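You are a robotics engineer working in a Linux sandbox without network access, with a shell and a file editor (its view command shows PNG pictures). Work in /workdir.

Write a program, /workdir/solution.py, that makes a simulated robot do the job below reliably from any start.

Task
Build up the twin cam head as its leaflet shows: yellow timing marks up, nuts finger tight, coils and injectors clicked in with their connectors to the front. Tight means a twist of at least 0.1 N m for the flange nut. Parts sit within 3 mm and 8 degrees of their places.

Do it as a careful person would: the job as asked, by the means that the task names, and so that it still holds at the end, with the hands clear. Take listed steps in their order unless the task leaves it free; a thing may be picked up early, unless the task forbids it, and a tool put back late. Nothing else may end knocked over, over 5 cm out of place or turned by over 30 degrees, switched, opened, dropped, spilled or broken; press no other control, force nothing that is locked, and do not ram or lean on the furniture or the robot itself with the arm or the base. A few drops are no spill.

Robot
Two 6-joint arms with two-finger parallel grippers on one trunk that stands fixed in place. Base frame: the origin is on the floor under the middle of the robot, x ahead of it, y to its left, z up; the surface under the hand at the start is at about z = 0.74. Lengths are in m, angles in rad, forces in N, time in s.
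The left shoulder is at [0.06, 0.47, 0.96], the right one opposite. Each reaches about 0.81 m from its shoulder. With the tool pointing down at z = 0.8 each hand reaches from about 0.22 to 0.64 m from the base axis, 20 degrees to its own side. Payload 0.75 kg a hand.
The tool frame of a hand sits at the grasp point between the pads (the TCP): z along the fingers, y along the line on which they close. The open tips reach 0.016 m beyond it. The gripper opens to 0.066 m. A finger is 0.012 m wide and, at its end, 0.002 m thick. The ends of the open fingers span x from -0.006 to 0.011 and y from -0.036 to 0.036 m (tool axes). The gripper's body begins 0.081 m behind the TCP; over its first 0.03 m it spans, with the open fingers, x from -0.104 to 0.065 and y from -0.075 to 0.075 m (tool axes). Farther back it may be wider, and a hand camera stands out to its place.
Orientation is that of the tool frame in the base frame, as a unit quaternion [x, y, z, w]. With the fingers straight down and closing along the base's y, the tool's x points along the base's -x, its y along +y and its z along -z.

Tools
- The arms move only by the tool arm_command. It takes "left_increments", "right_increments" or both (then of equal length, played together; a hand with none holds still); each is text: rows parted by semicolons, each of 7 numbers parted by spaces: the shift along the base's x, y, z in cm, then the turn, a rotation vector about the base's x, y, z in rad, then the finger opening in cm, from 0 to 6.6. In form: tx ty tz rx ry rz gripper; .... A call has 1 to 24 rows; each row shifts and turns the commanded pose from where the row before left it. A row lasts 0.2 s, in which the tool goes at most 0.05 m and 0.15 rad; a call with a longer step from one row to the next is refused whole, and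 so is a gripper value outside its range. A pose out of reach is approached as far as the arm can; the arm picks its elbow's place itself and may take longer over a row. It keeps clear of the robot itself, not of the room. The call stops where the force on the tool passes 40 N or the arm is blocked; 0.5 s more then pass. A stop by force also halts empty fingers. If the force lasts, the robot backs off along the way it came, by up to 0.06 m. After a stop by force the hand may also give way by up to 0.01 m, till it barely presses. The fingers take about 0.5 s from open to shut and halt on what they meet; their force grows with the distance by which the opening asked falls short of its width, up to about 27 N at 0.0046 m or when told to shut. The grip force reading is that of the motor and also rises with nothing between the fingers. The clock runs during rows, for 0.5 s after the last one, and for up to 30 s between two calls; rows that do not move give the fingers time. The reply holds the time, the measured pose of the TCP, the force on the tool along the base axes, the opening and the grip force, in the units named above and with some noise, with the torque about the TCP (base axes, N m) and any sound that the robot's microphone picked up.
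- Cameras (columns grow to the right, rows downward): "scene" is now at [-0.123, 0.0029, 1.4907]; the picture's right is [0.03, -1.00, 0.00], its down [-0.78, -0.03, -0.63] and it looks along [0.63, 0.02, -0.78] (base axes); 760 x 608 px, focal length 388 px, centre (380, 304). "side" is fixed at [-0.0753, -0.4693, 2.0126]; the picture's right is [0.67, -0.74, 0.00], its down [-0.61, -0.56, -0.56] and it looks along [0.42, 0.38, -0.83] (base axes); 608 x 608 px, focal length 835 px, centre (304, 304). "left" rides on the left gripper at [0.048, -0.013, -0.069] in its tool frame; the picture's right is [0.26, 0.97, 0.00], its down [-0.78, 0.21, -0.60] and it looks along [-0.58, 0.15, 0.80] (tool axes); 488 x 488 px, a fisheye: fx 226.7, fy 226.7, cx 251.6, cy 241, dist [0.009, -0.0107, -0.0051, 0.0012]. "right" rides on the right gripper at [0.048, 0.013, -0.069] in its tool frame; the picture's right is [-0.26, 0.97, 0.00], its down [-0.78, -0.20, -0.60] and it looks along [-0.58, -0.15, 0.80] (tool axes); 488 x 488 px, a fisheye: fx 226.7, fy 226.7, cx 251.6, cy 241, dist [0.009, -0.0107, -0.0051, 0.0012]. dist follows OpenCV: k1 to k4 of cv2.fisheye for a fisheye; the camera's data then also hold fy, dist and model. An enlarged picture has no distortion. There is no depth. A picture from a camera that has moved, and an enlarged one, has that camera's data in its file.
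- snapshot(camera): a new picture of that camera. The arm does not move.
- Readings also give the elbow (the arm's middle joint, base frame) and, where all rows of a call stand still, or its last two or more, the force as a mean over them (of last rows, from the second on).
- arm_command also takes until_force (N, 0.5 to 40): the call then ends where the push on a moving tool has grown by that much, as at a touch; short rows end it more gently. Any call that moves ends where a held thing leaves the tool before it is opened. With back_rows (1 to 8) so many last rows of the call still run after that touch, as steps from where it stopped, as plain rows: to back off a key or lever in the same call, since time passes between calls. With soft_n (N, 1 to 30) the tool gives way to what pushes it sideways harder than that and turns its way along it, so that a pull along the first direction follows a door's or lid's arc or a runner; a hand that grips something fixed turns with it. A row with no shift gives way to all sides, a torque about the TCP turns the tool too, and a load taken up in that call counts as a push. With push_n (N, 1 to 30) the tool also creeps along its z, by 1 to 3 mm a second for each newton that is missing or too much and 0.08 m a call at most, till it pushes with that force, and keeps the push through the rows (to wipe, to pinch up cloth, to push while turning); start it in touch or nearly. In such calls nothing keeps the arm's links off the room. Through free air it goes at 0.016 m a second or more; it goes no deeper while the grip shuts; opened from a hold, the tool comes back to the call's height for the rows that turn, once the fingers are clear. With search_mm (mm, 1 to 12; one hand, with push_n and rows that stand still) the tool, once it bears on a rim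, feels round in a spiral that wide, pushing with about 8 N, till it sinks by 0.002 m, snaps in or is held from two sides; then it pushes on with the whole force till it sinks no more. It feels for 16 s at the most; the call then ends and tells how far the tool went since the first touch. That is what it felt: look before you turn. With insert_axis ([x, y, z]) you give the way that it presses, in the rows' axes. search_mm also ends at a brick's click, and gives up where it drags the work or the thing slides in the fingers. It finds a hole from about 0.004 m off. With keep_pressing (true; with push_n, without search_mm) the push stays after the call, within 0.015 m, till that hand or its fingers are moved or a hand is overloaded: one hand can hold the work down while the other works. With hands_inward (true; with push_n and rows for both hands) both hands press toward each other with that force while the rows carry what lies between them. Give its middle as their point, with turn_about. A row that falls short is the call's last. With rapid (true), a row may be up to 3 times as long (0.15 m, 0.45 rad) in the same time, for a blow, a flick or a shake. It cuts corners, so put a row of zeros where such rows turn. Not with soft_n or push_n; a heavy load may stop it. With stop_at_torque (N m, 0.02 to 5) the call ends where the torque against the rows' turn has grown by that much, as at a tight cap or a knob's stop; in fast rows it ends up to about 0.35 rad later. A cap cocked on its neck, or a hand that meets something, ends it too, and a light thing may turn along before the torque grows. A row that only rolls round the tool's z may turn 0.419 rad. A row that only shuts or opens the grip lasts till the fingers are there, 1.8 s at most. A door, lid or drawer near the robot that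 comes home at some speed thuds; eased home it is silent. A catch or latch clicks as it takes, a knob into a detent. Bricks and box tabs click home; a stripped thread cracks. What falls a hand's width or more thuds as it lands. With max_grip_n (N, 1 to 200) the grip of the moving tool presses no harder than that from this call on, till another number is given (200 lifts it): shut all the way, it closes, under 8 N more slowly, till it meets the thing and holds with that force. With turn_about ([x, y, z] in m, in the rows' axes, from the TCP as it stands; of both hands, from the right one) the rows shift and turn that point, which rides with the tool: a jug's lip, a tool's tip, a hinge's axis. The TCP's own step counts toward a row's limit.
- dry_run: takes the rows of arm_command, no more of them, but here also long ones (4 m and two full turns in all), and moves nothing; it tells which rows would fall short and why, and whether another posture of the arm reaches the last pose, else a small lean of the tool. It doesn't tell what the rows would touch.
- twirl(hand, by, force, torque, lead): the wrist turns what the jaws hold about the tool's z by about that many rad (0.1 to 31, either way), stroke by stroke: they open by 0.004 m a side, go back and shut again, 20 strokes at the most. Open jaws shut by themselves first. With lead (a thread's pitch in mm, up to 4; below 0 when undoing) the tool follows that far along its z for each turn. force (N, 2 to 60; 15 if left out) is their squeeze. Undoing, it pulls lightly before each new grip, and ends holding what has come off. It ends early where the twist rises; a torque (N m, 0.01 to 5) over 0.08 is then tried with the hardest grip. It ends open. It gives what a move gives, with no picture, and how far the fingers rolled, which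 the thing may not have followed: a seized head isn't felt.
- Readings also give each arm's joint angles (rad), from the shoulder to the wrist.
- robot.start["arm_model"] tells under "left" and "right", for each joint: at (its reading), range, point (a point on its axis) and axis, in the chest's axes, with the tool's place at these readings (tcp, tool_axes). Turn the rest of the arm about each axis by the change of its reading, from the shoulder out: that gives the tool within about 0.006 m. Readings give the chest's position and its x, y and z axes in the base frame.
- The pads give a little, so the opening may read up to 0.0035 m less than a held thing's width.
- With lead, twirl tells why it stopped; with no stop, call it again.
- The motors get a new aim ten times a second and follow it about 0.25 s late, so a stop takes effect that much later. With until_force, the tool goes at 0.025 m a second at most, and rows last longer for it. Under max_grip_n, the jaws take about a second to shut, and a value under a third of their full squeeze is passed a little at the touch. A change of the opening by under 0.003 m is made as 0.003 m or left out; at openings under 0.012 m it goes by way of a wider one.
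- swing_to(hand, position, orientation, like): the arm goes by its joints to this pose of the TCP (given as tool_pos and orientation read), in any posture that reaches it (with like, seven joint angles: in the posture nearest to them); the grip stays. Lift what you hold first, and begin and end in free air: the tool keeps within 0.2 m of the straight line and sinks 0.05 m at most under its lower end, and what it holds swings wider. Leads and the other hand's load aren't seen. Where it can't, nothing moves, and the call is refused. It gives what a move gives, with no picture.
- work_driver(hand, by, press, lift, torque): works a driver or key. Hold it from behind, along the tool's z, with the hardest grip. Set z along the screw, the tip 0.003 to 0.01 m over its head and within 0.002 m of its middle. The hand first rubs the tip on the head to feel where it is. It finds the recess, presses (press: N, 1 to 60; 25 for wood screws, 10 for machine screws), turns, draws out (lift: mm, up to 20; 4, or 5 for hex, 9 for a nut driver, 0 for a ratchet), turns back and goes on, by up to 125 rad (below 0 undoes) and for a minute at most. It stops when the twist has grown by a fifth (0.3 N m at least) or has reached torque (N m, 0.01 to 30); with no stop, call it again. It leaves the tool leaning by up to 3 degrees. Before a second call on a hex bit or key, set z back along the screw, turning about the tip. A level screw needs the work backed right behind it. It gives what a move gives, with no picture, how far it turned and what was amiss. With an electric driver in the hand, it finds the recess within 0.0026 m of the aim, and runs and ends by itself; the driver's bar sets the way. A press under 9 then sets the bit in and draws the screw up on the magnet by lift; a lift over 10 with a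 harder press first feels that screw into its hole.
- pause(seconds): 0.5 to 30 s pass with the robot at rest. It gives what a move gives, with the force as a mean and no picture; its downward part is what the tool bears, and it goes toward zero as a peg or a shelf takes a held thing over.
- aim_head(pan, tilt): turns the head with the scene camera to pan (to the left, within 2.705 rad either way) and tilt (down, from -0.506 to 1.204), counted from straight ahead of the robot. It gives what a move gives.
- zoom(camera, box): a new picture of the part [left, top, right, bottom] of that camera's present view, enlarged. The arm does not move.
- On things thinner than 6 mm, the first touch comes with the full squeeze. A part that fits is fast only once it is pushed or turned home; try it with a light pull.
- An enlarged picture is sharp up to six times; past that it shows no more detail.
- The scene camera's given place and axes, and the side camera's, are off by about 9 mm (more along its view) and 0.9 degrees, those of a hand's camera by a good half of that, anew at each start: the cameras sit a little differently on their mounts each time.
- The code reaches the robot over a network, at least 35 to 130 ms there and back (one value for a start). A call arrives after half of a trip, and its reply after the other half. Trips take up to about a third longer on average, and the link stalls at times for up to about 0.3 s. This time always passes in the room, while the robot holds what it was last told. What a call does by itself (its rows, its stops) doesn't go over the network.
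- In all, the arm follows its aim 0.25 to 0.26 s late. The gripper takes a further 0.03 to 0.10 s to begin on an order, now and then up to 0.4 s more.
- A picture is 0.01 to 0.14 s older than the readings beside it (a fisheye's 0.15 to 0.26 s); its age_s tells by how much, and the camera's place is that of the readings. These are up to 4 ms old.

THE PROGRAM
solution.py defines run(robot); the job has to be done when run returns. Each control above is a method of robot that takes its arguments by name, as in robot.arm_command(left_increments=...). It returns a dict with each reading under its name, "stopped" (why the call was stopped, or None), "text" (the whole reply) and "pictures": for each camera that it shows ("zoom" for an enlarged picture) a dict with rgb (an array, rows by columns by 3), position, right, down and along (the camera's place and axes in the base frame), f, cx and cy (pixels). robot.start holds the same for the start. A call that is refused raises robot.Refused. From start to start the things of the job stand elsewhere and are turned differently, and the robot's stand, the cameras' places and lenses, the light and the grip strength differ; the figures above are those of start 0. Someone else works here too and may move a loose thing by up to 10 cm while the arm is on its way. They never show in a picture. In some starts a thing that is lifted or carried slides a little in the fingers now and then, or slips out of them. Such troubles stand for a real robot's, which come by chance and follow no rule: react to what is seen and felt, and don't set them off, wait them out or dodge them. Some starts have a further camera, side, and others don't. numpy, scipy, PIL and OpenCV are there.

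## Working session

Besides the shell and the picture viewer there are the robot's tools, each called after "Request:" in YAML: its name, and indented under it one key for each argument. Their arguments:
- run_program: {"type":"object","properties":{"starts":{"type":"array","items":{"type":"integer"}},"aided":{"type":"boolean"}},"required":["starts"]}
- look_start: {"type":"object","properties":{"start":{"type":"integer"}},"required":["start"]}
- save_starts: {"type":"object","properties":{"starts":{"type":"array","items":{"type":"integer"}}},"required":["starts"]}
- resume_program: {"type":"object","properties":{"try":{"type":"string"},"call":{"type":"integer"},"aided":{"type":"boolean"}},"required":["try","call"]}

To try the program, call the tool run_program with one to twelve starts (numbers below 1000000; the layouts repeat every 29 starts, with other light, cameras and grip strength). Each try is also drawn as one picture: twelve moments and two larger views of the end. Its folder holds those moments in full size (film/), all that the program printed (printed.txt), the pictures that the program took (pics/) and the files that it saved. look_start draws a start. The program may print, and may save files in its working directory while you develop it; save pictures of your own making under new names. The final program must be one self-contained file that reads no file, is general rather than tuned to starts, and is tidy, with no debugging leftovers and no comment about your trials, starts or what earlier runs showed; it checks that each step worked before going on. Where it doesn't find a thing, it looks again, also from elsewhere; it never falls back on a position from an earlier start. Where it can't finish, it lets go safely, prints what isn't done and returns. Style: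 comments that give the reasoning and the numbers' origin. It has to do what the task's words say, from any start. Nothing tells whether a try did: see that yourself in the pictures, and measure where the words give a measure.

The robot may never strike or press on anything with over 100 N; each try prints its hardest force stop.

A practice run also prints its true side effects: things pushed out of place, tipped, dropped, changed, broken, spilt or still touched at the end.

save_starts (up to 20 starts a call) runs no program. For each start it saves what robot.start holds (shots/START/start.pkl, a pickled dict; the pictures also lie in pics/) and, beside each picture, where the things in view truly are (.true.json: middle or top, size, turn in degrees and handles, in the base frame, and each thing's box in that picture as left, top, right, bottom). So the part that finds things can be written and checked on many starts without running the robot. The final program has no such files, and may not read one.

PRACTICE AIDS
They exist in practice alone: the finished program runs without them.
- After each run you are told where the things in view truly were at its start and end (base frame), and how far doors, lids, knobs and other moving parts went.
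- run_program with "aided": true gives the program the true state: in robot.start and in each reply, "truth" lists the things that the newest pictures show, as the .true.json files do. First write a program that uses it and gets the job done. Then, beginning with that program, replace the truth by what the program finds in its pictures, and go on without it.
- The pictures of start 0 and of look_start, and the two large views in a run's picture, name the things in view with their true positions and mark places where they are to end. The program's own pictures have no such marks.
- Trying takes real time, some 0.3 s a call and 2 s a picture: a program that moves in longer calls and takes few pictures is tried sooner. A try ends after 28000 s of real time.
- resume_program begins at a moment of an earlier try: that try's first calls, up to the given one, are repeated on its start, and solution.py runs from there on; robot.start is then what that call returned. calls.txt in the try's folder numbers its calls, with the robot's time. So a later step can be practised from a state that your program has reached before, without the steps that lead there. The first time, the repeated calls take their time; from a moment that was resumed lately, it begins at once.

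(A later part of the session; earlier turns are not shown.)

```bash
cd /workdir && cat src/j_job.py src/z_run.py
```

```text
# ---------------------------------------------------------------- the job

class Job(Cell):
    """The leaflet's steps.  The head is within the left arm's reach only, so the right one fetches."""

    def allowed(self, point):
        """Whether a part may be taken from there.  The kit lies round the head; farther off stands other
        work, with nuts of its own."""
        return NEAREST < point[0] < FARTHEST and (not self.things or np.linalg.norm((point - self.head.T[:3, 3])[:2]) < 660)

    def survey(self):
        """Find the kit with the scene camera; if something is missing, look again from another angle
        and with another guess at the camera's height."""
        self.park(self.left, self.right)
        for setting in ((0, 0.85, 0), (0.15, 0.75, 25), (-0.15, 0.95, -25), (0, 0.9, 0)):
            self.scene = Scene(self.robot, *setting)
            try:
                return self.find_kit(self.scene.tiles())
            except Trouble as trouble:
                log(trouble)
                missing = trouble
        raise missing

    def find_kit(self, tiles):
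        views, self.things = [view for view, _ in tiles], []
        self.head, tray, stand, cradle = fixtures = [
            Body(name, np.eye(4), shape()) for name, shape in
            (("head", head_shape), ("tray", tray_shape), ("stand", stand_shape), ("cradle", cradle_shape))]
        self.tappets = [Tappet(shift(x, y, 2.8), tray) for x in (28, -28) for y in (-78, -26, 26, 78)]
        self.injectors = [Injector(shift(0, y, 66.4), stand) for y in (82, 36)]
        self.coils = [Coil(shift(0, y, 109.2), stand) for y in (-18, -78)]
        self.camshafts = [Camshaft(shift(x, 0, 33.4), cradle) for x in (-32, 32)]
        stock = self.tappets + self.injectors + self.coils + self.camshafts
        for k, fixture in enumerate(fixtures):
            bodies = [fixture] + [part for part in stock if part.parent is fixture]
            plans = [Plan(view, middle, 360, 2) for view, middle in tiles]
            if not any(locate(plans, bodies, rests, self.things, self.allowed, 3, up=3 if k else 10) > 0.62
                       for rests in np.array_split(standing(3), 15)):
                raise Trouble(f"the {fixture.name} is nowhere to be seen")
            self.things += bodies
            q = self.scene.level(views, fixtures[:k + 1], self.things)
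            log('level', fixture.name, '%.2f' % q, six(to_six(fixture.T)))
        for part in stock:
            part.attach(None)
        Fit(views, stock, {part: part.lying for part in stock}, self.things, (3, 2, 1.5, 1))
        self.marks = list(self.things)
        self.bridges, self.nuts = [Bridge(), Bridge()], [Nut() for _ in STUDS]
        for parts, step, yaws in ((self.bridges, 3, standing(3, 180)), (self.nuts, 1.2, standing(15, 60))):
            plans = [Plan(view, middle, 330, step) for view, middle in tiles]
            for part in parts:
                if locate(plans, [part], yaws, self.things, self.allowed) < part.plain - 0.05:
                    raise Trouble(f"a {part.name} is nowhere to be seen")
                log('found', part.name, six(to_six(shift(595, 125, 740) @ inv(self.head.T) @ part.T)))
                self.things.append(part)
        for shaft in self.camshafts:
            red, _, blue = views[1].colours(views[1].project(shaft.T[:3, 3] + 8 * Z))
            shaft.side = 1 if red > blue else -1       # blue goes to the inlet's side, red to the exhaust's
            log('band', red, blue)
        for parts in (self.camshafts, self.bridges, self.nuts):     # the near ones lie in the way of the far ones
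            parts.sort(key=lambda part: part.centre[0])
        overview = self.scene.overview()
        for part in self.parts():
            part.origin, part.before = part.centre, overview

    def calibrate(self):
        """Teach each arm where its hand truly is, from its camera's views of the kit."""
        head = self.head.T[:3, 3]
        sights = {self.left: ((-145, 205, 190, -20, 15), (-65, 95, 190, -30, 35), (5, 25, 190, -45, 45)),
                  self.right: ((-75, -225, 190, 45, 35), (-55, -375, 160, 15, 25), (-215, -165, 130, 35, 38))}
        for arm, poses in sights.items():
            if find_camera_mount(arm).quality() < 0.7:
                raise Trouble(f"the {arm.side} camera does not show the fingers")
            arm.opening, good = 36, 0
            for *offset, azimuth, tilt in poses * 2:
                arm.go(pose(head + offset, aim(azimuth * DEG, tilt * DEG)))
                before = arm.hand.T
                fit = sight(arm, self.marks, arm.snapshot())
                log('sight', fit and round(fit.quality(), 2), six(difference(arm.hand.T, before)))
                if fit:
                    arm.seen(fit.covariance[arm.hand])
                    good += 1
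                if good == 3:
                    break
            else:
                raise Trouble(f"the {arm.side} camera does not show the kit")
            self.park(arm)

    # -- the steps

    def fit_tappet(self, tappet, seat):
        """It is let go when 10 mm deep, and slides down the rest of its 13 mm."""
        arm = self.left
        if not tappet.placed:
            self.take(tappet, [shift(z=2) @ seat], tappet.fit)
            seat = shift(z=-2) @ self.best_turn(arm, tappet, shift(z=2) @ seat, inv(tappet.T))[0]
            self.put_in(arm, shift(z=13) @ seat, np.zeros(3), 9.5, tappet.gripped)
            tappet.placed = True
            self.let_go(arm, 35)
            arm.go(within_reach(arm, shift(z=20) @ arm.hand.T), pace=10)
        self.check_seated(arm, tappet, seat, (0.3, 0.3, 3, 0.02, 0.02, 0.001))

    def fit_camshaft(self, shaft, seat):
        arm = self.left
        if not shaft.placed:
            self.take(shaft, [seat], shaft.fit)
            self.lay_in(shaft, seat)
            shaft.placed = True
            self.let_go(arm, 33)
        self.check_seated(arm, shaft, seat, (1, 1, 2, 0.01, 0.05, 0.01))
        self.park(arm)
        if not shaft.agrees(self.scene.view(apply(seat, 122 * Y), 80)):     # its tail fits either way up
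            shaft.T, shaft.placed = seat @ turn(np.pi * Y), False
            raise Trouble("the camshaft's timing mark is not up")

    def lay_in(self, shaft, seat):
        """Its flat tail meets its slot 14.5 mm above the saddles, with 2 mm of play, and 7 mm above them
        its thrust collars have as much between the bearing walls.  It is lined up before each."""
        arm, ends = self.left, np.array([(0, -115, 0), (0, 95, 0)])

        def lower(heights, highest, within):
            for height in heights:
                arm.go(shift(z=height) @ seat @ inv(shaft.T), pace=4, free=height > 16)
                log('   lower', height, six(difference(shaft.world, seat)), arm.force)
                misses = apply(shaft.world, ends) - apply(seat, ends)
                if misses[:, 2].max() < highest and np.abs(misses[:, :2]).max() < within:
                    break
            return misses[:, 2].max() < highest

        travel(arm, shift(z=42) @ seat @ inv(shaft.T), self.others())
        for _ in range(5):
            self.look(arm, shaft, shaft.gripped)
            lower((32, 25, 22, 19, 20, 19), 23, 1.2)
            if lower((10, 9, 8), 12.5, 1.0) and lower((1, -1), 3, 2):
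                return
            arm.go(shift(z=30) @ seat @ inv(shaft.T), pace=4, free=False)
        raise Trouble("the camshaft does not go in")

    def fit_bridge(self, bridge, seat):
        arm, rise = self.left, STUD_TIP - SADDLE
        if not bridge.placed:
            self.take(bridge, [seat], bridge.fit)
            seat = self.best_turn(arm, bridge, seat, inv(bridge.T))[0]
            self.put_in(arm, shift(z=rise) @ seat, np.array([(-70, 0, 0), (70, 0, 0)]), rise - 2, bridge.gripped)
            bridge.placed = True
            self.let_go(arm, 28)
        self.check_seated(arm, bridge, seat, (1, 1, 2, 0.01, 0.02, 0.01))

    def plan_strokes(self, nut, seat):
        """The fingers' tilt, and the longest swing round the stud that the arm then manages with ease.
        Closing fingers turn a nut on by the 15 degrees that bring its flats in line, so a swing of 45
        degrees takes it from flat to flat."""
        arm, plans = self.left, []
        near = [b for b in self.others(nut) if np.linalg.norm(b.T[:3, 3] - seat[:3, 3]) < 200]
        for swing, tilt in itertools.product((45, 105), range(20, 57, 2)):
            hands = [shift(z=z) @ seat @ turn(a * swing * DEG * Z) @ nut_grasp(tilt) for a, z in ((-0.5, 0), (0, 8), (0.5, 8))]
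            least = min(ease(arm, T) for T in hands)
            if least > 0:
                room = min(clearance(apply(T, hand_points(arm, 28)), near, 3) for T in hands)
                plans.append((min(least, 0.7) + swing / 400 * (least > 0.45) - (room < 1.5) - tilt / 2000, tilt, swing * DEG))
        if not plans:
            raise Trouble("a stud is out of reach")
        log(' strokes', max(plans)[:2], max(plans)[2] / DEG)
        return max(plans)[1:]

    def fit_nut(self, nut, started):
        arm, foot = self.left, started[:3, 3] - NUT_TRAVEL * Z
        seat = pose(foot, rot(arm.kinematics.bearing(foot) * Z))
        tilt, swing = self.plan_strokes(nut, seat)
        if nut.placed:
            nut.placed = next(self.inspect(arm, nut, nut.T, (0.3, 0.3, 2.5, 0.003, 0.003, 0.25)), None) is not None
            if not nut.placed:
                raise Trouble("the nut is not on its stud")
            nut.T = pose(foot + np.clip(nut.T[2, 3] - foot[2], 0, NUT_TRAVEL) * Z, nut.T[:3, :3])
            start = shift(z=nut.T[2, 3] - foot[2]) @ seat @ turn(swing / 2 * Z) @ nut_grasp(tilt)
            arm.opening = 28
            travel(arm, within_reach(arm, backed(start, 20)), self.others())
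            arm.go(backed(start, 8), pace=6)
            arm.sink(np.zeros(3), start[:3, 3], 1.3, back=unit(backed(start, 1)[:3, 3] - start[:3, 3]), tries=5)
        else:
            self.take(nut, [], [nut_grasp(min(tilt, 54))])
            self.start_nut(nut, seat)
        try:
            self.run_down(nut, seat, nut_grasp(tilt), swing)
        finally:
            self.let_go(arm, 28)

    def start_nut(self, nut, seat):
        """Its chamfer takes the stud's tip 2 mm deep, before the threads meet."""
        arm, started = self.left, shift(z=NUT_TRAVEL) @ seat
        self.put_in(arm, shift(z=2) @ started, np.zeros(3), 1.0, nut.gripped, within=0.6)
        arm.slide(nut.T[:3, 3], (0, 0, -2), free=False)
        self.look(arm, nut, nut.gripped)
        miss = difference(nut.world, started)
        log('  ON?', six(miss))
        if not -0.9 < miss[2] < 1.3 or np.linalg.norm(miss[:2]) > 2.5:
            arm.go(shift(z=14) @ arm.hand.T, pace=5, free=False)
            raise Trouble("the nut is not on its stud")
        nut.attach(None)
        arm.held, nut.placed, nut.T = None, True, started

    def run_down(self, nut, seat, grasp, swing):
        """Turn the nut, stroke by stroke, till it is down and stays put while the fingers are dragged
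        round its corners.  That takes about 0.2 N m, and forces them apart by up to 2 mm."""
        arm, foot, middle = self.left, seat[:3, 3], yaw_of(seat)
        height, unseen, seen, stuck, last, bias = nut.T[2, 3] - foot[2], 0.0, None, 0, False, np.zeros(3)
        for count in range(90):
            # The last strokes end at two angles in turn: a nut that follows them can't look unmoved.
            last = last or height < 0.5
            angle = wrap(azimuth_of(arm.hand.T) - middle) + swing / 2 - 14 * DEG * (last and count % 2)
            while angle > 5 * DEG and ease(arm, about(foot, -angle) @ arm.hand.T) < -0.2:
                angle -= 3 * DEG
            arm.orbit(arm.hand.T, foot, -angle, PITCH * angle / (2 * np.pi), free=False, opening=0, push=np.r_[-Z, 0, 0, 0])
            if not NUT_FLATS - 3.5 < arm.width < NUT_FLATS + 3:     # it measures 15 mm across its corners
                raise Trouble("the fingers missed the nut")
            forced, drop, yaw = arm.width > NUT_FLATS, PITCH * (angle + 15 * DEG) / (2 * np.pi), azimuth_of(arm.hand.T)
            height, unseen = max(height - drop, 0), unseen + drop
            nut.T = pose(foot + height * Z, rot(yaw * Z))
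            log('  stroke %.0f w %.1f h %.1f' % (angle / DEG, arm.width, height), 't', arm.reply['t'], end=' ')
            if height < 1.0:
                swing = 45 * DEG
            goal = shift(z=height) @ seat @ turn(swing / 2 * Z) @ grasp
            back = wrap(middle - azimuth_of(arm.hand.T)) + swing / 2
            arm.orbit(about(foot, -back) @ shift(*bias) @ goal, foot, back, opening=28)
            bias = np.clip(bias - 0.4 * (arm.hand.T - goal)[:3, 3], -2, 2)
            log('back', (arm.hand.T - goal)[:3, 3])
            if unseen > PITCH or forced or last:
                unseen = 0.0
                if self.look(arm, nut, (0.3, 0.3, 0.7, 0.003, 0.003, 0.25)) < 0.35:
                    raise Trouble("the nut is not on its stud")
                height = max(height + np.clip(nut.T[2, 3] - foot[2] - 0.3 - height, -0.7, 0.7), 0)     # it looks 0.3 mm too high
                last = (last or forced) and height < 1.2
                unmoved = last and seen is not None and abs(wrap(yaw_of(nut.T) - seen, 60 * DEG)) < 5 * DEG
                stuck, seen = (stuck + 1) * unmoved, yaw_of(nut.T)
                log('   height %.2f seen %.2f yaw %.0f' % (height, nut.T[2, 3] - foot[2], seen / DEG), stuck, nut_truth(self, arm, foot))
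                goal = shift(z=height) @ seat @ turn(swing / 2 * Z) @ grasp
                if stuck == 2:
                    log('  TIGHT')
                    return
            for _ in range(3):
                if np.linalg.norm((goal - arm.hand.T)[:3, 3]) > 1.8:
                    arm.slide(np.zeros(3), (goal - arm.hand.T)[:3, 3], upright=1)
        raise Trouble("the nut does not get tight")

    def click_in(self, part, seat):
        """Push an injector or a coil down its bore till it is heard to snap in: first while holding it, and
        since it slides through the pads at about 20 N, then on its top."""
        arm, mouth, doubts = self.left, shift(z=part.depth) @ seat, (0.5, 0.5, 3, 0.01, 0.01, 0.05)
        if not part.placed:
            self.take(part, [mouth, seat], part.fit)
            # Its dark tip shows well against the bench, but not against the bore.
            travel(arm, shift(-105, 155, 67 + part.length) @ self.head.T @ inv(part.T), self.others())
            self.look(arm, part, part.gripped)
            self.put_in(arm, mouth, -part.length * Z, min(part.depth - 4, 19), (0.3, 0.1, 0.3, 0.002, 0.002, 0.005), within=0.5)
            part.placed, arm.heard = True, ""
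            for short in (14, 3, -1):
                if part.world[2, 3] > seat[2, 3] + short + 1:
                    arm.go(shift(z=short) @ seat @ inv(part.T), pace=6, free=False)
                    log('   deeper', six(difference(part.world, seat)), arm.force)
            arm.snap_in(apply(part.T, -40 * Z), (8, 13, 17, 20))
            self.let_go(arm, part.opening - 2)
        self.check_seated(arm, part, seat, doubts, proud=6)
        if "snap" not in arm.heard:
            self.push_down(arm, part, (5, 10, 15, 19, 22, 25, 27, 29, 29))
            self.check_seated(arm, part, seat, doubts)
        if "snap" not in arm.heard:
            raise Trouble(f"the {part.name} did not click")
        arm.heard = ""

    # -- the whole

    def steps(self):
        """What is to be done with which part, and where on the head, in the leaflet's order."""
        steps = [(self.fit_tappet, part, (*bore, DECK - 13)) for part, bore in zip(self.tappets, BORES)]
        steps += [(self.fit_camshaft, part, (45 * part.side, 0, SADDLE)) for part in self.camshafts]
        steps += [(self.fit_bridge, part, (0, y, SADDLE)) for part, y in zip(self.bridges, (-95, 95))]
        steps += [(self.fit_nut, part, (*stud, SADDLE + BRIDGE_HEIGHT + NUT_TRAVEL)) for part, stud in zip(self.nuts, STUDS)]
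        for parts, places, rim in ((self.injectors, PORTS, BOSS_TOP), (self.coils, WELLS, WELL_TOP)):
            steps += [(self.click_in, part, (*place, rim + part.length - part.depth)) for part, place in zip(parts, places)]
        return [(step, part, self.head.T @ shift(*place)) for step, part, place in steps]

    def do(self, step, part, seat):
        """Try a step again and again, each time from what is then to be seen."""
        for attempt in range(10):
            log('=====', step.__name__, apply(inv(self.head.T), seat[:3, 3]).round(), 'attempt', attempt, 't', max(self.left.reply['t'], self.right.reply['t']), 'call', self.robot.n)
            try:
                self.free_hands(keep=part if attempt % 2 and part.ready else None)
                if not part.placed and part is not self.left.held:
                    self.find(part)
                return step(part, seat)
            except (Trouble, self.robot.Refused) as trouble:
                log('TROUBLE', trouble, truth_of(self, part))
                report(f"Setback: {trouble}.")
                if part.fallen and np.linalg.norm((part.centre - apply(seat, part.middle))[:2]) < 12:
                    part.T, part.placed, part.fallen = seat, True, False        # it may have dropped into its seat
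                elif not (part.fallen or part.placed or part.parent):
                    part.misses += 1
        raise Trouble(f"the {part.name} could not be fitted")

    def free_hands(self, keep=None):
        """Let go of what is in its seat and put down the rest; the left hand may keep one part."""
        for arm in (self.left, self.right):
            if arm.held and arm.held.placed:
                self.let_go(arm, arm.held.opening - 2)
            elif arm.held and not (arm.held is keep and arm is self.left):
                arm.go(within_reach(arm, shift(z=20) @ arm.hand.T), pace=6, free=False)
                self.put_down(arm)

    def leave(self):
        """End with the hands empty and clear.  What can't be put down properly is lowered onto whatever is below."""
        for action in (self.free_hands, self.lower_and_release, lambda: self.park(self.left, self.right)):
            try:
                action()
            except (Trouble, self.robot.Refused) as trouble:
                print(f"Setback: {trouble}.")

    def lower_and_release(self):
        for arm in (self.left, self.right):
            if arm.held:
                for _ in range(40):
                    before = arm.hand.T[2, 3]
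                    if not arm.slide(np.zeros(3), (0, 0, -6), upright=1, free=False) or before - arm.hand.T[2, 3] < 1:
                        break
                self.let_go(arm, arm.held.opening)


def run(robot):
    job, todo = Job(robot), None
    try:
        job.survey()
        job.calibrate()
        todo = job.steps()
        while todo:
            job.do(*todo[0])
            todo.pop(0)
    except (Trouble, robot.Refused) as trouble:
        print(f"Stopped: {trouble}.")
    job.leave()
    if todo == []:
        print("The head is built.")
    else:
        print("Not done:", ", ".join(part.name for _, part, _ in todo) if todo else "all of the job")
```

```bash
cd /workdir && cat src/a_geom.py src/d_kin.py src/g_plan.py src/f_look.py
```

```text
import copy
import itertools
from collections import namedtuple
from functools import cached_property

import cv2
import numpy as np
from scipy.fft import fft2, ifft2
from scipy.linalg import block_diag
from scipy.ndimage import minimum_filter1d
from scipy.spatial.transform import Rotation

# Lengths are in mm and angles in rad throughout; the robot's metres and centimetres
# appear only where it is called.  A pose is a 4 x 4 matrix.
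DEG = np.pi / 180
X, Y, Z = np.eye(3)


def unit(v):
    v = np.asarray(v, float)
    return v / np.maximum(np.linalg.norm(v, axis=-1, keepdims=True), 1e-12)


def rot(vector):
    return Rotation.from_rotvec(np.array(vector, float)).as_matrix()


def rotvec(matrix):
    return Rotation.from_matrix(matrix).as_rotvec()


def pose(position=(0, 0, 0), matrix=np.eye(3)):
    T = np.eye(4)
    T[:3, :3], T[:3, 3] = matrix, position
    return T


def shift(x=0.0, y=0.0, z=0.0):
    return pose((x, y, z))


def turn(vector):
    return pose(matrix=rot(vector))


def inv(T):
    return pose(-T[:3, :3].T @ T[:3, 3], T[:3, :3].T)


def apply(T, points):
    return np.asarray(points, float) @ T[:3, :3].T + T[:3, 3]


def from_six(v):
    return pose(v[:3], rot(v[3:]))


def to_six(T):
    return np.r_[T[:3, 3], rotvec(T[:3, :3])]


def yaw_of(T):
    return np.arctan2(T[1, 0], T[0, 0])


def wrap(angle, period=2 * np.pi):
    return (angle + period / 2) % period - period / 2


def lean_of(T):
    """Angle between a pose's z and the vertical."""
    return np.arccos(np.clip(T[2, 2], -1, 1))


def squared(matrix):
    """The rotation nearest to a matrix of rounded numbers."""
    u, _, vt = np.linalg.svd(matrix)
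    return u @ vt


def difference(A, B):
    """The shift and the turn, in the room's axes, that take pose B to pose A."""
    return np.r_[A[:3, 3] - B[:3, 3], rotvec(A[:3, :3] @ B[:3, :3].T)]


def moved(T, by):
    return pose(T[:3, 3] + by[:3], rot(by[3:]) @ T[:3, :3])


def about(point, angle):
    """The turn about the vertical through a point."""
    return shift(*point) @ turn(angle * Z) @ shift(*-np.array(point))


# ---------------------------------------------------------------- kinematics

JOINTS = [0, 1, 3, 4, 5, 6]     # the readings list seven joints, of which this arm has six
DOWN = np.diag([-1.0, 1.0, -1.0])


def aim(azimuth, tilt=0.0):
    """Fingers closing level, tipped from straight down towards the azimuth."""
    return rot(azimuth * Z) @ rot(-tilt * Y) @ DOWN


def azimuth_of(hand):
    return np.arctan2(-hand[0, 1], hand[1, 1])


class Kinematics:
    def __init__(self, model, chest):
        self.at = np.array(model["at"])[JOINTS]
        self.low, self.high = np.array(model["range"])[JOINTS].T
        self.points = apply(chest, np.array(model["point"])[JOINTS] * 1000)
        self.axes = unit(np.array(model["axis"])[JOINTS]) @ chest[:3, :3].T
        self.crosses = np.array([np.cross(axis, np.eye(3)).T for axis in self.axes])
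        self.tool = chest @ pose(np.array(model["tcp"]) * 1000, squared(np.array(model["tool_axes"]).T))
        self.shoulder = self.points[1]

    def bearing(self, point):
        return np.arctan2(*(point - self.shoulder)[1::-1])

    def chain(self, q):
        """The tool's pose at these joint angles, and a point on each joint's axis and its direction."""
        T, points, axes = np.eye(4), [], []
        for point, axis, K, angle in zip(self.points, self.axes, self.crosses, q - self.at):
            points.append(apply(T, point))
            axes.append(T[:3, :3] @ axis)
            R = np.eye(3) + np.sin(angle) * K + (1 - np.cos(angle)) * K @ K
            T = T @ pose(point - R @ point, R)
        return T @ self.tool, np.array(points), np.array(axes)

    def forward(self, q):
        return self.chain(q)[0]

    def jacobian(self, q):
        T, points, axes = self.chain(q)
        return T, np.hstack([np.cross(axes, T[:3, 3] - points), axes]).T

    def inverse(self, goal, q):
        """Joint angles near q that reach the goal, or None."""
        q, weight = np.array(q, float), np.array([1, 1, 1, 200, 200, 200.0])
        for _ in range(60):
            T, J = self.jacobian(q)
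            miss, J = weight * difference(goal, T), J * weight[:, None]
            if np.abs(miss).max() < 0.005:
                return q if np.all((q > self.low) & (q < self.high)) else None
            step = np.linalg.solve(J.T @ J + np.eye(6) * (0.01 + np.linalg.norm(miss)), J.T @ miss)
            q += step / max(1, np.abs(step).max() / 0.4)
        return None


# ---------------------------------------------------------------- room for the hand

BENCH = 740.0
NEAREST, FARTHEST = 200.0, 740.0    # the hands reach the bench between these x


def box_points(xs, ys, zs, step=12):
    lines = [np.linspace(a, b, int(abs(b - a) / step) + 2) for a, b in (xs, ys, zs)]
    points = np.array(list(itertools.product(*lines)))
    return points[np.any((points == points.min(0)) | (points == points.max(0)), 1)]


def hand_points(arm, opening):
    """Points on the hand's skin: the fingers, their rail, the fisheye, the bracket opposite and the wrist."""
    points = []
    for side, back in itertools.product((-1, 1), (0, 4, 8, 13, 19, 26, 34, 43, 52, 65, 80)):
        front, rear = 5.2 + 0.193 * back, -5.2 - 0.339 * back
        for x, y in itertools.product(np.linspace(front, rear, 4), (0.094 * back, 0.8 + 0.488 * back)):
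            points.append((x, side * (opening / 2 + y), -back))
    lens = arm.camera.T[1, 3]
    return np.vstack([points, box_points((-40, 22), (-75, 75), (-130, -88)), box_points((-112, -40), (-30, 30), (-150, -98)),
                      box_points((30, 54), (lens - 14, lens + 14), (-96, -78)), box_points((22, 60), (lens - 20, lens + 20), (-125, -96)),
                      box_points((-36, 24), (-30, 30), (-240, -130))])


def skin(body):
    """Points on a body's edges, round faces and corners, in its parent's frame."""
    rows = body.shape.rows
    round_rows = rows[rows[:, 7] > 0]
    rings = [polygon(r[:3], r[7], 6, r[3:6]) for r in round_rows]
    return apply(body.T, np.vstack([rows[rows[:, 7] == 0, :3], *rings, *body.shape.corners]))


def gaps(points, bodies, most=30.0, bench=True):
    """The distance from each of these points to the bodies and the bench."""
    least = np.minimum(most, points[:, 2] - BENCH) if bench else np.full(len(points), float(most))
    for body in bodies:
        local = apply(inv(body.world), points)
        low, high = local.min(0), local.max(0)
        for normals, offsets, middle, radius in body.shape.solids:
            if np.linalg.norm(middle - np.clip(middle, low, high)) < radius + most:
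                least = np.minimum(least, (normals @ local.T - offsets[:, None]).max(0))
    return least


def clearance(points, bodies, most=30.0, bench=True):
    return gaps(points, bodies, most, bench).min()


def posture(arm, hand):
    """The joints for this pose of the hand, with the elbow up and the wrist bent down."""
    away = hand[:3, 3] - arm.kinematics.shoulder
    waist = np.arctan2(away[1], away[0]) * arm.kinematics.axes[0][2]
    roll = wrap(np.arctan2(away[1], away[0]) - np.arctan2(-hand[0, 1], hand[1, 1])) * arm.kinematics.axes[0][2]
    return arm.joints_for(hand, np.array([waist, 0.4, 1.4, 0, 0.9, roll]))


def ease(arm, hand):
    """How comfortably the arm reaches a pose: 1 well, 0 barely, less not at all.  A stretched elbow
    and a straight wrist both blow up the scatter of the commands, and the robot keeps the wrist
    (215 mm behind the fingertips) out of the 170 mm in front of its trunk."""
    q = posture(arm, hand)
    if q is None:
        return -1.0
    return min((q[2] - 0.35) / 0.45, (q[4] - 0.15) / 0.35, (2.3 - abs(q[3])) / 0.5, (2.85 - abs(q[5])) / 0.4,
               (arm.kinematics.high[1] - 0.05 - q[1]) / 0.1, (apply(hand, -215 * Z)[0] - 175) / 30, 1.0)


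def within_reach(arm, hand):
    """This pose, tipped about the fingertips as little as makes it easy to reach."""
    away = hand[:3, 3] - arm.kinematics.shoulder
    axis = unit(np.cross(away, Z))
    poses = [moved(hand, np.r_[0, 0, 0, axis * angle * DEG]) for angle in (0, 3, -3, 6, -6, 10, -10, 15, -15, 21, -21, 28, -28)]
    return next((T for T in poses if ease(arm, T) > 0.2), hand)


def poses_along(*stops):
    """Poses on the straight ways from stop to stop, 15 mm or 0.1 rad apart at most."""
    for a, b in zip(stops, stops[1:]):
        way = difference(b, a)
        for s in np.linspace(0, 1, int(np.linalg.norm(way[:3]) / 15 + np.linalg.norm(way[3:]) / 0.1) + 2):
            yield moved(a, way * s)


def travel(arm, goal, obstacles):
    """Up, across and down to the goal, no higher than clears the obstacles.  Where the wrist would
    come straight or run into its stop on the straight way across, the joints turn evenly instead."""
    def clear(*stops):
        return all(clearance(apply(T, points), obstacles) > 12 for T in poses_along(*stops))

    points = hand_points(arm, max(arm.width, arm.opening))
    if arm.held:
        points = np.vstack([points, skin(arm.held)])
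    start, obstacles = arm.hand.T, [b for b in obstacles if b is not arm.held]
    for height in np.arange(min(start[2, 3], goal[2, 3]), 1100, 15):
        stops = [within_reach(arm, shift(z=height - T[2, 3]) @ T) if T[2, 3] < height else T for T in (start, goal)]
        if clear(*stops):
            eases, ends = [ease(arm, T) for T in poses_along(*stops)], [posture(arm, T) for T in stops]
            if min(eases) < min(0.05, eases[0], eases[-1]) - 0.05 and all(q is not None for q in ends):
                between = np.linspace(*ends, int(np.ptp(ends, axis=0).max() / 0.6) + 3)[1:-1]
                stops[1:1] = [arm.calibration.predict(q)[0] for q in between]
            if len(stops) == 2 or clear(*stops):
                break
    arm.go(*[T for T in stops if T is not start and T is not goal], goal)


def find_camera_mount(arm):
    """Find the hand's camera from how it sees its own fingers at three openings."""
    shots = []
    for opening in (66, 40, 20):
        arm.grip(opening)
        picture = arm.robot.zoom(camera=arm.side, box=[130, 130, 370, 370])["pictures"]["zoom"]
        shots.append((View(picture, arm.camera), [Body("finger", f.T, f.shape, arm.hand) for f in arm.fingers]))
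    # The given place of the camera lies some 5 mm too near the fingertips, and up to 10 mm off that.
    steps = [shift(*s) for s in itertools.product(np.arange(-12, 12.1, 1.5), np.arange(-12, 12.1, 1.5), range(-8, 19, 2))]
    motions = arm.hand.T @ np.array(steps) @ inv(arm.hand.T)
    best = steps[np.argmax(sum(sweep(view, fingers, motions, 4) for view, fingers in shots))]
    arm.camera.T = inv(best) @ arm.camera.T
    fit = Fit(dict(shots), None, {arm.camera: [3, 3, 3] + [0.5 * DEG] * 3}, doubts=(10, 8, 6, 4, 3, 2, 1.5, 1, 1))
    return fit


def sight(arm, marks, view):
    """Find the hand from its camera's view of things whose places are known."""
    believed, doubt = arm.hand.T, arm.calibration.doubt(arm.q)
    obstacles = arm.fingers + [arm.held] * bool(arm.held)
    expected = Fit([view], marks, {}, obstacles, (1,)).votes()[1]
    if expected < 60:       # too little of them is in view
        return None
    spread = np.sqrt(np.trace(doubt[:3, :3]))
    for k, widen in enumerate((1, 2, 4) if spread < 10 else (1, 0.5, 0.7, 1.5, 0.3)):
        arm.hand.T = believed
        if spread * widen > 1.8:
            cast_about([view], marks, arm.hand, doubt * widen ** 2, obstacles, tries=3000 + k)
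        fit = Fit([view], marks, {arm.hand: doubt * (3 * widen) ** 2}, obstacles, (5, 4, 3, 2, 1.5, 1, 1), {arm.hand: believed})
        if fit.quality() > 0.55 and fit.votes()[1] > 0.6 * expected:     # a few edges alone would match anything
            return fit
    arm.hand.T = believed
    return None


def likeliest(view, part, doubts, obstacles):
    """Fit a part to a hand's picture.  Where it shows poorly, other guesses get their chance: a wider
    search, other turns of a hexagon, other distances of a held part.  Returns the winning guess and its doubts."""
    guesses, spreads = [(part.T, doubts), (part.T, 9 * doubts)], np.sqrt(np.diag(doubts))
    if spreads[5] > 0.2:
        guesses[1:] = [(part.T @ turn(angle * DEG * Z), doubts) for angle in (-20, 20)]
    if part.parent and spreads[0] > 0.5:
        ray = unit(apply(part.T, part.middle) - view.camera.T[:3, 3])
        guesses += [(shift(*ray * far) @ part.T, doubts) for far in (-3, 3, -6, 6)]
    best = (-1.0,)
    for k, (T, spread) in enumerate(guesses):
        part.T = T
        cast_about([view], [part], part, spread, obstacles, blurs=(6, 4, 2), tries=1200)
        quality = Fit([view], [part], {part: spread}, obstacles, (4, 3, 2, 1.5, 1), {part: T}).quality()
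        log('   guess', k, '%.2f' % quality)
        best = max(best, (quality - 0.06 * (k > 0), part.T, T, spread), key=lambda b: b[0])
        if quality > 0.7:
            break
    part.T = best[1]
    return best[2:]
```

```bash
cd /workdir && cat src/e_arm.py
```

```text
class Calibration:
    """Where the hand truly is at given joint readings.  Nearly all of the error lies in the six
    joints' zeros, the arm's foot and the gripper's seat; these are learnt from the hand's pictures.

    The hand's frame lies midway between the middles of the fingertips, with the tool's axes."""

    DOUBTS = np.r_[np.array([2, 1.5, 2, 4, 3, 3]) * DEG, 13, 13, 5, np.array([0.4, 0.4, 1.2]) * DEG,
                   5, 5, 5, np.full(3, 1.2 * DEG)]
    REST = as_covariance([0.4] * 3 + [0.2 * DEG] * 3)      # what these 18 numbers leave unexplained
    TIPS = shift(5.5, 0, 15.5)

    def __init__(self, kinematics):
        self.kinematics = kinematics
        self.errors, self.covariance = np.zeros(18), np.diag(self.DOUBTS ** 2)
        self.sightings = []

    def parts(self):
        middle = pose((550, 0, 850))        # turning the foot about the work keeps its errors apart
        return middle @ from_six(self.errors[6:12]) @ inv(middle), self.TIPS @ from_six(self.errors[12:])

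    def predict(self, q):
        """The hand's pose, and how it changes (in its own axes) with each of the errors."""
        foot, seat = self.parts()
        tool, points, axes = self.kinematics.chain(q + self.errors[:6])
        T = foot @ tool @ seat
        points = apply(foot, np.vstack([points, [(550, 0, 850)] * 3]))
        axes = np.vstack([axes @ foot[:3, :3].T, np.eye(3)])
        R = T[:3, :3]
        turns = np.hstack([np.cross(axes, T[:3, 3] - points) @ R, axes @ R])
        return T, np.vstack([turns[:6], np.hstack([R, np.zeros((3, 3))]), turns[6:], np.eye(6)]).T

    def joints_for(self, hand, near):
        foot, seat = self.parts()
        q = self.kinematics.inverse(inv(foot) @ hand @ inv(seat), near + self.errors[:6])
        return None if q is None else q - self.errors[:6]

    def doubt(self, q):
        slopes = self.predict(q)[1]
        return slopes @ self.covariance @ slopes.T + self.REST

    def learn(self, q, hand, covariance):
        if len(self.sightings) >= 60:       # the most alike one goes, so that many postures keep their say
            del self.sightings[np.argmin([np.linalg.norm(s[0] - q) for s in self.sightings])]
        self.sightings.append((q, hand, np.linalg.inv(covariance + self.REST)))
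        for k in range(4 if len(self.sightings) < 8 else 1):
            normal, pull = np.diag(self.DOUBTS ** -2.0), -self.errors / self.DOUBTS ** 2
            for q, hand, weight in self.sightings:
                T, slopes = self.predict(q)
                miss = to_six(inv(T) @ hand)
                if k or len(self.sightings) >= 8:       # a picture that was misread loses its say
                    weight = weight / (1 + miss @ weight @ miss / 20)
                normal += slopes.T @ weight @ slopes
                pull += slopes.T @ weight @ miss
            self.covariance = np.linalg.inv(normal)
            self.errors = self.errors + self.covariance @ pull


class Trouble(Exception):
    """A step did not work out."""


class Drive:
    """The command of an arm's joints, and where it leaves them.

    Each joint is a spring with dry friction: it rests until its command has crossed a band whose
    middle is offset by the arm's weight.  The numbers come from a few hundred small test moves."""

    STIFFNESS = np.array([43, 265, 227, 37, 37, 10.4]) * 1000.0     # N mm per rad
    # The sag per mm of lever of the elbow, the wrist and the tool; the friction grows with it.
    SAG = np.array([[0, 13.7, 0, 0, 0, 0], [0, 24, 24.7, 0, 0, 0], [0, 12.3, 12.7, 0, 17, 0]]) * 1e-6
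    BAND, GROWTH = np.array([4.6, 1.4, 4.7, 1.7, 1.4, 5]) / 1000, np.array([0, 0.565, 0.33, 0, 0.4, 0])
    # Every shift lands a little off.  So does every turn, and that error stays till the next turn.
    SHIFT_SCATTER, TURN_SCATTER = 0.35, 0.003

    def __init__(self, kinematics, q):
        self.kinematics, self.load = kinematics, 0.0
        self.stray, self.scale = np.zeros(3), np.ones(6)
        self.covariance = np.diag(np.r_[np.zeros(9), 0.2, 0.05, 0.1, 0.2, 0.2, 0.1] ** 2)      # command, stray, scale
        self.lose(q)

    def slack(self, q):
        """The middle and the half width of each joint's band."""
        T, points, axes = self.kinematics.chain(q)
        levers = [np.sum(axes * np.cross(p - points, -Z), 1) for p in (points[2], points[4], T[:3, 3])]
        sag = -np.sum(self.SAG * levers, 0) - self.load * levers[2] / self.STIFFNESS
        return sag, (self.BAND + self.GROWTH * np.abs(sag)) * self.scale

    def strain(self, q):
        """The torque of the arm's weight and its load on the shoulder, in N m."""
        return -self.slack(q)[0][1] * self.STIFFNESS[1] / 1000

    def to_joints(self, q):
        return np.linalg.inv(self.kinematics.jacobian(q)[1])

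    def lead(self, q):
        """How far each joint's command lies from the middle of its band."""
        return self.command + self.to_joints(q)[:, 3:] @ self.stray - q - self.slack(q)[0]

    def forget(self, part, covariance):
        self.covariance[part], self.covariance[:, part] = 0, 0
        self.covariance[part, part] = covariance

    def lose(self, q):
        """The robot has changed the command by itself."""
        sag, band = self.slack(q)
        self.command = q + sag
        self.forget(slice(6), np.diag((2 * band + 0.005) ** 2))

    def carry(self, load, q):
        before = self.slack(q)[0]
        self.load = load
        self.covariance[:6, :6] += np.diag((0.3 * (self.slack(q)[0] - before)) ** 2)

    def sent(self, command, turned):
        self.covariance += np.diag(np.r_[0.0002 ** 2 + (0.003 * (command - self.command)) ** 2, np.zeros(3), np.full(6, 0.004 ** 2)])
        self.command = command
        if turned:
            self.stray = np.zeros(3)
            self.forget(slice(6, 9), np.eye(3) * self.TURN_SCATTER ** 2)

    def learn(self, q, ways):
        """In free air every joint rests within its band, and one that has just crept along a known
        way (1 or -1) rests at its edge."""
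        band, to_joints, lead = self.slack(q)[1], self.to_joints(q), self.lead(q)
        ways = np.where((ways == 0) & (np.abs(lead) > band), np.sign(lead), ways)
        used = np.flatnonzero(ways)
        slopes = np.c_[np.eye(6), to_joints[:, 3:], -np.diag(ways * band / self.scale)][used]
        noise = self.SHIFT_SCATTER ** 2 * to_joints[used, :3] @ to_joints[used, :3].T + 0.001 ** 2 * np.eye(len(used))
        miss, weight = (ways * band - lead)[used], np.linalg.inv(slopes @ self.covariance @ slopes.T + noise)
        note(surprise=(miss @ weight @ miss, len(used)))
        if miss @ weight @ miss > 40:       # either something bears on the arm or the command is off; the next move will tell
            self.covariance[used, used] += miss ** 2
            return
        gain = self.covariance @ slopes.T @ weight
        change = gain @ miss
        self.covariance -= gain @ slopes @ self.covariance
        self.command, self.stray = self.command + change[:6], self.stray + change[6:9]
        self.scale = np.clip(self.scale + change[9:], 0.6, 1.5)


class Arm:
    """One arm with its gripper and camera."""

    def __init__(self, robot, side):
        self.robot, self.side, start = robot, side, robot.start
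        chest = pose(np.array(start["chest position"]) * 1000, squared(np.array(start["chest axes"]).T))
        self.kinematics = Kinematics(start["arm_model"][side], chest)
        self.calibration = Calibration(self.kinematics)
        self.hand = Body("hand", np.eye(4))
        self.fingers = [Body("finger", np.eye(4), finger_shape(s), self.hand) for s in (-1, 1)]
        self.rest, self.rest_at = np.zeros(6), np.zeros(3)
        self.heard = ""         # the sounds since this was last cleared
        self.read(start)
        self.drive = Drive(self.kinematics, self.q)
        seen = start["pictures"][side]
        self.camera = Body("camera", inv(self.hand.T) @ camera_pose(seen), parent=self.hand)
        self.opening = min(self.width, 66.0)
        self.held = None
        self.random = np.random.default_rng(0)

    # -- where it is

    def read(self, reply):
        side = self.side
        self.reply = reply
        self.heard += str(reply.get("heard") or "")
        self.width = reply[side + "_gripper_width"] * 1000
        self.force = np.array(reply[side + "_force"], float)
        for s, finger in zip((-1, 1), self.fingers):
            finger.T = shift(0, s * self.width / 2, 0)
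        # The joint readings come in steps of 0.1 degree; the tool's position is ten times finer.
        q = np.array(reply[side + "_joint angles"])[JOINTS]
        tool = pose(np.array(reply[side + "_tool_pos"]) * 1000, Rotation.from_quat(reply[side + "_orientation"]).as_matrix())
        T, J = self.kinematics.jacobian(q)
        weighted = J.T * np.repeat([(0.0006 / 0.08) ** 2, 1], 3)
        self.q = q + np.linalg.solve(weighted @ J + np.eye(6), weighted @ difference(tool, T))
        T = self.calibration.predict(self.q)[0]
        self.hand.T = T @ from_six(self.rest_near(T))

    def rest_near(self, T):
        """What the last picture showed beyond the calibration holds only near where it was taken."""
        return self.rest * np.exp(-(np.linalg.norm(T[:3, 3] - self.rest_at) / 120) ** 2)

    def seen(self, covariance):
        """A picture has just put the hand where it truly is."""
        if covariance is not None:
            self.calibration.learn(self.q, self.hand.T.copy(), covariance)
        self.rest = to_six(inv(self.calibration.predict(self.q)[0]) @ self.hand.T)
        self.rest_at = self.hand.T[:3, 3].copy()

    def joints_for(self, hand, near=None):
        return self.calibration.joints_for(hand @ inv(from_six(self.rest_near(hand))), self.q if near is None else near)

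    # -- moving

    def play(self, steps, command, hold=2, opening=None, **options):
        """Send these steps of the commanded pose, which end at that command of the joints.  Given
        an opening, the fingers go there first."""
        rows = [np.r_[s[:3] / 10, s[3:]] for s in steps] + [np.zeros(6)] * hold
        if opening is not None:
            self.opening, rows = opening, [np.zeros(6)] + rows
        short = False
        for first in range(0, len(rows), 24):
            text = ";".join(" ".join(f"{v:.5f}" for v in (*row, self.opening / 10)) for row in rows[first:first + 24])
            self.read(self.robot.arm_command(**{self.side + "_increments": text}, **options))
            if self.held and self.width < min(self.held.widths) - 4.5:
                self.lost()
            if self.reply["stopped"]:
                log('   STOPPED', self.reply["stopped"], self.force)
                self.drive.lose(self.q)
                return False
            short |= "out of reach" in self.reply["text"]
        self.drive.sent(command, np.abs(rows)[:, 3:].sum() > 0.01)
        if short:
            log('   SHORT')
            self.drive.lose(self.q)
        return True

    def lost(self):
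        part, self.held = self.held, None
        part.attach(None)
        log('   LOST', part.name, six(to_six(part.T)), self.reply["stopped"], self.reply.get("heard"), 't', self.reply['t'])
        if not part.placed:         # it lies about where it came from, or else below
            near = np.linalg.norm((part.T - part.home)[:2, 3]) < 60
            part.T, part.fallen = part.home if near else part.on_bench(part.T, part.centre[:2]), True
        self.drive.carry(0.0, self.q)
        self.drive.lose(self.q)
        raise Trouble(f"the {part.name} slipped out of the fingers")

    def steps_through(self, commands, longest=49):
        poses = [self.kinematics.forward(c) for c in commands]
        steps = []
        for before, after in zip(poses, poses[1:]):
            step = difference(after, before)
            n = int(max(np.linalg.norm(step[:3]) / longest, np.linalg.norm(step[3:]) / 0.148)) + 1
            steps += [step / n] * n
        return steps

    def spared(self, poses):
        """Under a camshaft the shoulder stalls when it has to rise against more than 10.4 N m.  Beyond
        9.8 N m it is kept from rising, and the elbow and wrist do the lifting by rolling the shaft."""
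        def rolled(angle):
            return T @ self.held.T @ turn(angle * Y) @ inv(self.held.T)

        def shoulder(angle):
            found = self.joints_for(rolled(angle), q)
            return np.inf if found is None else found[1]

        q, roll, result = self.q, 0.0, []
        for k, T in enumerate(poses + poses[-1:] * 30):
            spare = 9.8 - self.drive.strain(q)
            if k >= len(poses) and (roll == 0 or spare < 0):
                break
            highest = q[1] - (0.008 + 0.016 * spare) * (spare > 0)
            low, roll = max(0.0, roll - 0.06), roll + 0.3
            if shoulder(low) >= highest:
                roll = low
            while roll - low > 1e-5:
                middle = (low + roll) / 2
                low, roll = (low, middle) if shoulder(middle) >= highest else (middle, roll)
            result.append(rolled(roll))
            q = self.joints_for(result[-1], q)
            if q is None:
                break
        return result

    def follow(self, poses, free=True, push=np.zeros(6), longest=49, **options):
        """Take the hand through these poses, one a row, with a steady push (N and N mm) if asked.
        Each joint's slack is taken up as it sets off or turns back."""
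        drive, path = self.drive, [self.q]
        commands, lead = [drive.command], drive.lead(self.q)
        poses = self.spared(poses) if drive.load > 3 else poses
        for T in poses:
            q = self.joints_for(T, path[-1])
            if q is None and T is not poses[-1]:        # as when it sets off from the very end of its reach
                continue
            if q is None or np.abs(q - path[-1]).max() > 0.9 or q[4] < min(0, self.q[4] - 0.1):     # the wrist must not fold over
                raise Trouble(f"the {self.side} arm does not reach {T[:3, 3].round()}")
            sag, band = drive.slack(q)
            lead = np.clip(np.clip(lead, -band, band) + band * (q - path[-1]) / 0.001, -band, band)
            commands.append(q + sag + lead + self.kinematics.jacobian(q)[1].T @ push / drive.STIFFNESS)
            path.append(q)
        done = self.play(self.steps_through(commands, longest), commands[-1], **options)
        if free and not done:
            raise Trouble(f"the {self.side} arm was stopped on its way")
        if free:                # a fast joint overshoots its edge
            gentle = np.abs(np.diff(path, axis=0)).max() < 0.03
            drive.learn(self.q, np.sign(lead) * (gentle & (np.sign(lead) * (self.q - path[0]) > 0.003) & (np.abs(lead) >= band)))
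        return done

    def go(self, *goals, pace=30.0, **options):
        """Straight from goal to goal at so many mm a row, easing in and out.  Under a load a jerk
        shows as a force, and the stop that follows would let the arm sag, so it goes slower then."""
        poses, before, pace = [], self.hand.T, min(pace, 13 if self.drive.load else pace)
        for goal in goals:
            way = difference(goal, before)
            rows = max(np.linalg.norm(way[:3]) / pace, np.linalg.norm(way[3:]) / min(0.11, pace / 150))
            n = int(np.ceil(rows + 1.5)) if rows > 0.3 else 1
            pacing = np.minimum(np.minimum(np.arange(n, 0, -1) / 3, np.arange(1, n + 1) / 2), 1)
            poses += [moved(before, way * s) for s in np.cumsum(pacing) / pacing.sum()]
            before = goal
        return self.follow(poses, longest=49 if self.drive.load > 3 else min(49, 1.6 * pace), **options)

    def orbit(self, start, point, angle, drop=0.0, **options):
        """Swing the hand from that pose round the vertical through a point."""
        n = int(abs(angle) / 0.125) + 2
        pacing = np.minimum(np.minimum(np.arange(n, 0, -1), np.arange(1, n + 1)) / 2, 1)
        return self.follow([shift(z=-drop * s) @ about(point, angle * s) @ start for s in np.cumsum(pacing) / pacing.sum()], **options)

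    def slide(self, points, by, upright=0.5, pace=6.0, free=True, **options):
        """Shift these points of the hand by rows that don't turn, as they land the most precisely.
        Each row is the one of many that is expected to miss least, given the scatter and the slack;
        a miss in height counts `upright` times as much as one across."""
        drive, points = self.drive, np.reshape(points, (-1, 3))
        by = np.broadcast_to(by, points.shape)
        n = max(1, int(np.ceil(np.linalg.norm(by.mean(0)) / pace)))
        q, before, command, lead, steps = self.q, self.q, drive.command, drive.lead(self.q), []
        start = apply(self.calibration.predict(q)[0], points)
        band, to_joints = drive.slack(q)[1], drive.to_joints(q)
        errors = self.random.multivariate_normal(np.zeros(9), drive.covariance[:9, :9], 24, check_valid="ignore")
        errors[:, :6] /= np.maximum(errors[:, :6].std(0) / 0.002, 1)     # in great doubt it would stay put, and never learn
        scatter = errors[:, :6] + np.c_[self.random.normal(0, drive.SHIFT_SCATTER, (24, 3)), errors[:, 6:]] @ to_joints.T
        scatter = np.vstack([scatter, -scatter])[:, None]
        weights = np.tile((1, 1, upright), len(points)) / np.sqrt(len(points))
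        for k in range(1, n + 1):
            T, slopes = self.calibration.predict(q)
            wanted = start + by * k / n - apply(T, points)
            effect = np.vstack([T[:3, :3] @ (slopes[:3, :6] + np.cross(slopes[3:, :6].T, p).T) for p in points])
            to_joints, step = drive.to_joints(command)[:, :3], wanted.mean(0)
            for spread in (16, 8, 3, 1.2, 0.5):
                tries = np.vstack([step, step + self.random.normal(0, spread, (200, 3))])
                total = lead + scatter + tries @ to_joints.T
                misses = ((total - np.clip(total, -band, band)) @ effect.T - wanted.ravel()) * weights
                step = tries[np.argmin(np.sum(misses ** 2, 2).mean(0) + 0.001 * np.sum((tries - wanted.mean(0)) ** 2, 1))]
            total = lead + to_joints @ step
            lead = np.clip(total, -band, band)
            q = q + total - lead
            command = self.kinematics.inverse(shift(*step) @ self.kinematics.forward(command), command)
            if command is None:
                raise Trouble(f"the {self.side} arm is at the end of its reach")
            steps.append(np.r_[step, 0, 0, 0])
        done = self.play(steps, command, **options)
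        note(slide=(by.mean(0), (apply(self.calibration.predict(q)[0], points) - start).mean(0), (apply(self.calibration.predict(self.q)[0], points) - start).mean(0), free))
        if done and free:
            drive.learn(self.q, np.sign(self.q - before) * (np.abs(self.q - before) > 0.002))
        return done

    def sink(self, points, goals, within, above=0.0, back=Z, tries=10):
        """Bring these points of the hand down to a little above their goals and that near across.
        The way is corrected while going down, since joints that keep their way are the most exact."""
        owed, before, rise = 0.0, np.inf, 0.0
        for k in range(tries):
            misses = np.reshape(goals - apply(self.hand.T, points), (-1, 3))
            across = misses - np.outer(misses @ back, back)
            height = -np.max(misses @ back) - above
            off = np.linalg.norm(across.mean(0)) > within * (1 + (k / tries) ** 2)
            if not off and -1.0 < height < 1.3:
                return True
            owed, before = (owed - rise) * (height > before + rise / 5 and rise < 0), height
            rise = -max(height * 0.6, min(height, 2.5)) if height > 0.5 else 0.5 - height + 2.5 * (off and k < tries - 2)
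            if owed > 9 or not self.slide(points, across + rise * back):      # more than friction can swallow: it is blocked
                break
        return False

    def press(self, point, down, round=0.0, over=None):
        """Push down at a point of the hand with so many N, and sideways in a circle with so many.  Given
        a pose, the hand is drawn back over it.  A plain shift would skid outwards, as the wrist gives way
        more than the shoulder; and of what the shoulder and elbow are asked, four fifths arrive."""
        q = self.q if over is None else self.joints_for(shift(z=self.hand.T[2, 3] - over[2, 3]) @ over)
        q = self.q if q is None else q
        drive, (T, J) = self.drive, self.kinematics.jacobian(q)
        (sag, band), lever = drive.slack(q), apply(self.hand.T, point) - self.hand.T[:3, 3] + T[:3, :3] @ Calibration.TIPS[:3, 3]
        angles = np.arange(9) * np.pi / 4 if round else []
        commands = [drive.command]
        for force in [(0, 0, -down / 2), *[(round * np.cos(a), round * np.sin(a), -down) for a in angles], (0, 0, -down)]:
            spring = J.T @ np.r_[force, np.cross(lever, force)] / drive.STIFFNESS / (1, 0.8, 0.8, 1, 1, 1)
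            commands.append(q + sag + spring + np.clip(5 * spring, -band, band))
        return self.play(self.steps_through(commands), commands[-1])

    def snap_in(self, point, forces):
        """Push down harder and harder till a snap is heard, then ease off."""
        start = self.hand.T
        for force in forces:
            if "snap" not in self.heard:
                self.press(point, force, over=start)
                log('   press', force, six(difference(self.hand.T, start)), self.force, self.heard)
        self.press(point, 1, over=start)

    def bear(self, load):
        """Stand still with the joints' springs carrying so many N at the fingers, and no more."""
        self.drive.carry(load, self.q)
        commands = [self.drive.command, self.q + self.drive.slack(self.q)[0]]
        return self.play(self.steps_through(commands), commands[-1])

    def grip(self, opening, **options):
        return self.play([], self.drive.command, opening=opening, **options)

    # -- looking

    def snapshot(self):
        """The picture is a quarter of a second old, so the arm must have come to rest first."""
        self.read(self.robot.pause(seconds=0.5))
        return View(self.robot.snapshot(camera=self.side)["pictures"][self.side], self.camera)

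    def zoom(self, view, middle, span):
        return zoom(self.robot, self.side, view, middle, span)


def camera_pose(picture):
    axes = np.array([picture["right"], picture["down"], picture["along"]]).T
    return pose(np.array(picture["position"]) * 1000, squared(axes))


def zoom(robot, name, view, middle, span):
    """An enlarged picture, so many pixels of the view wide, round that pixel."""
    half = np.array([1, view.size[1] / view.size[0]]) * span / 2
    middle = np.clip(middle, half, view.size - half)
    box = [float(v) for v in np.r_[middle - half, middle + half]]
    return View(robot.zoom(camera=name, box=box)["pictures"]["zoom"], view.camera)
```

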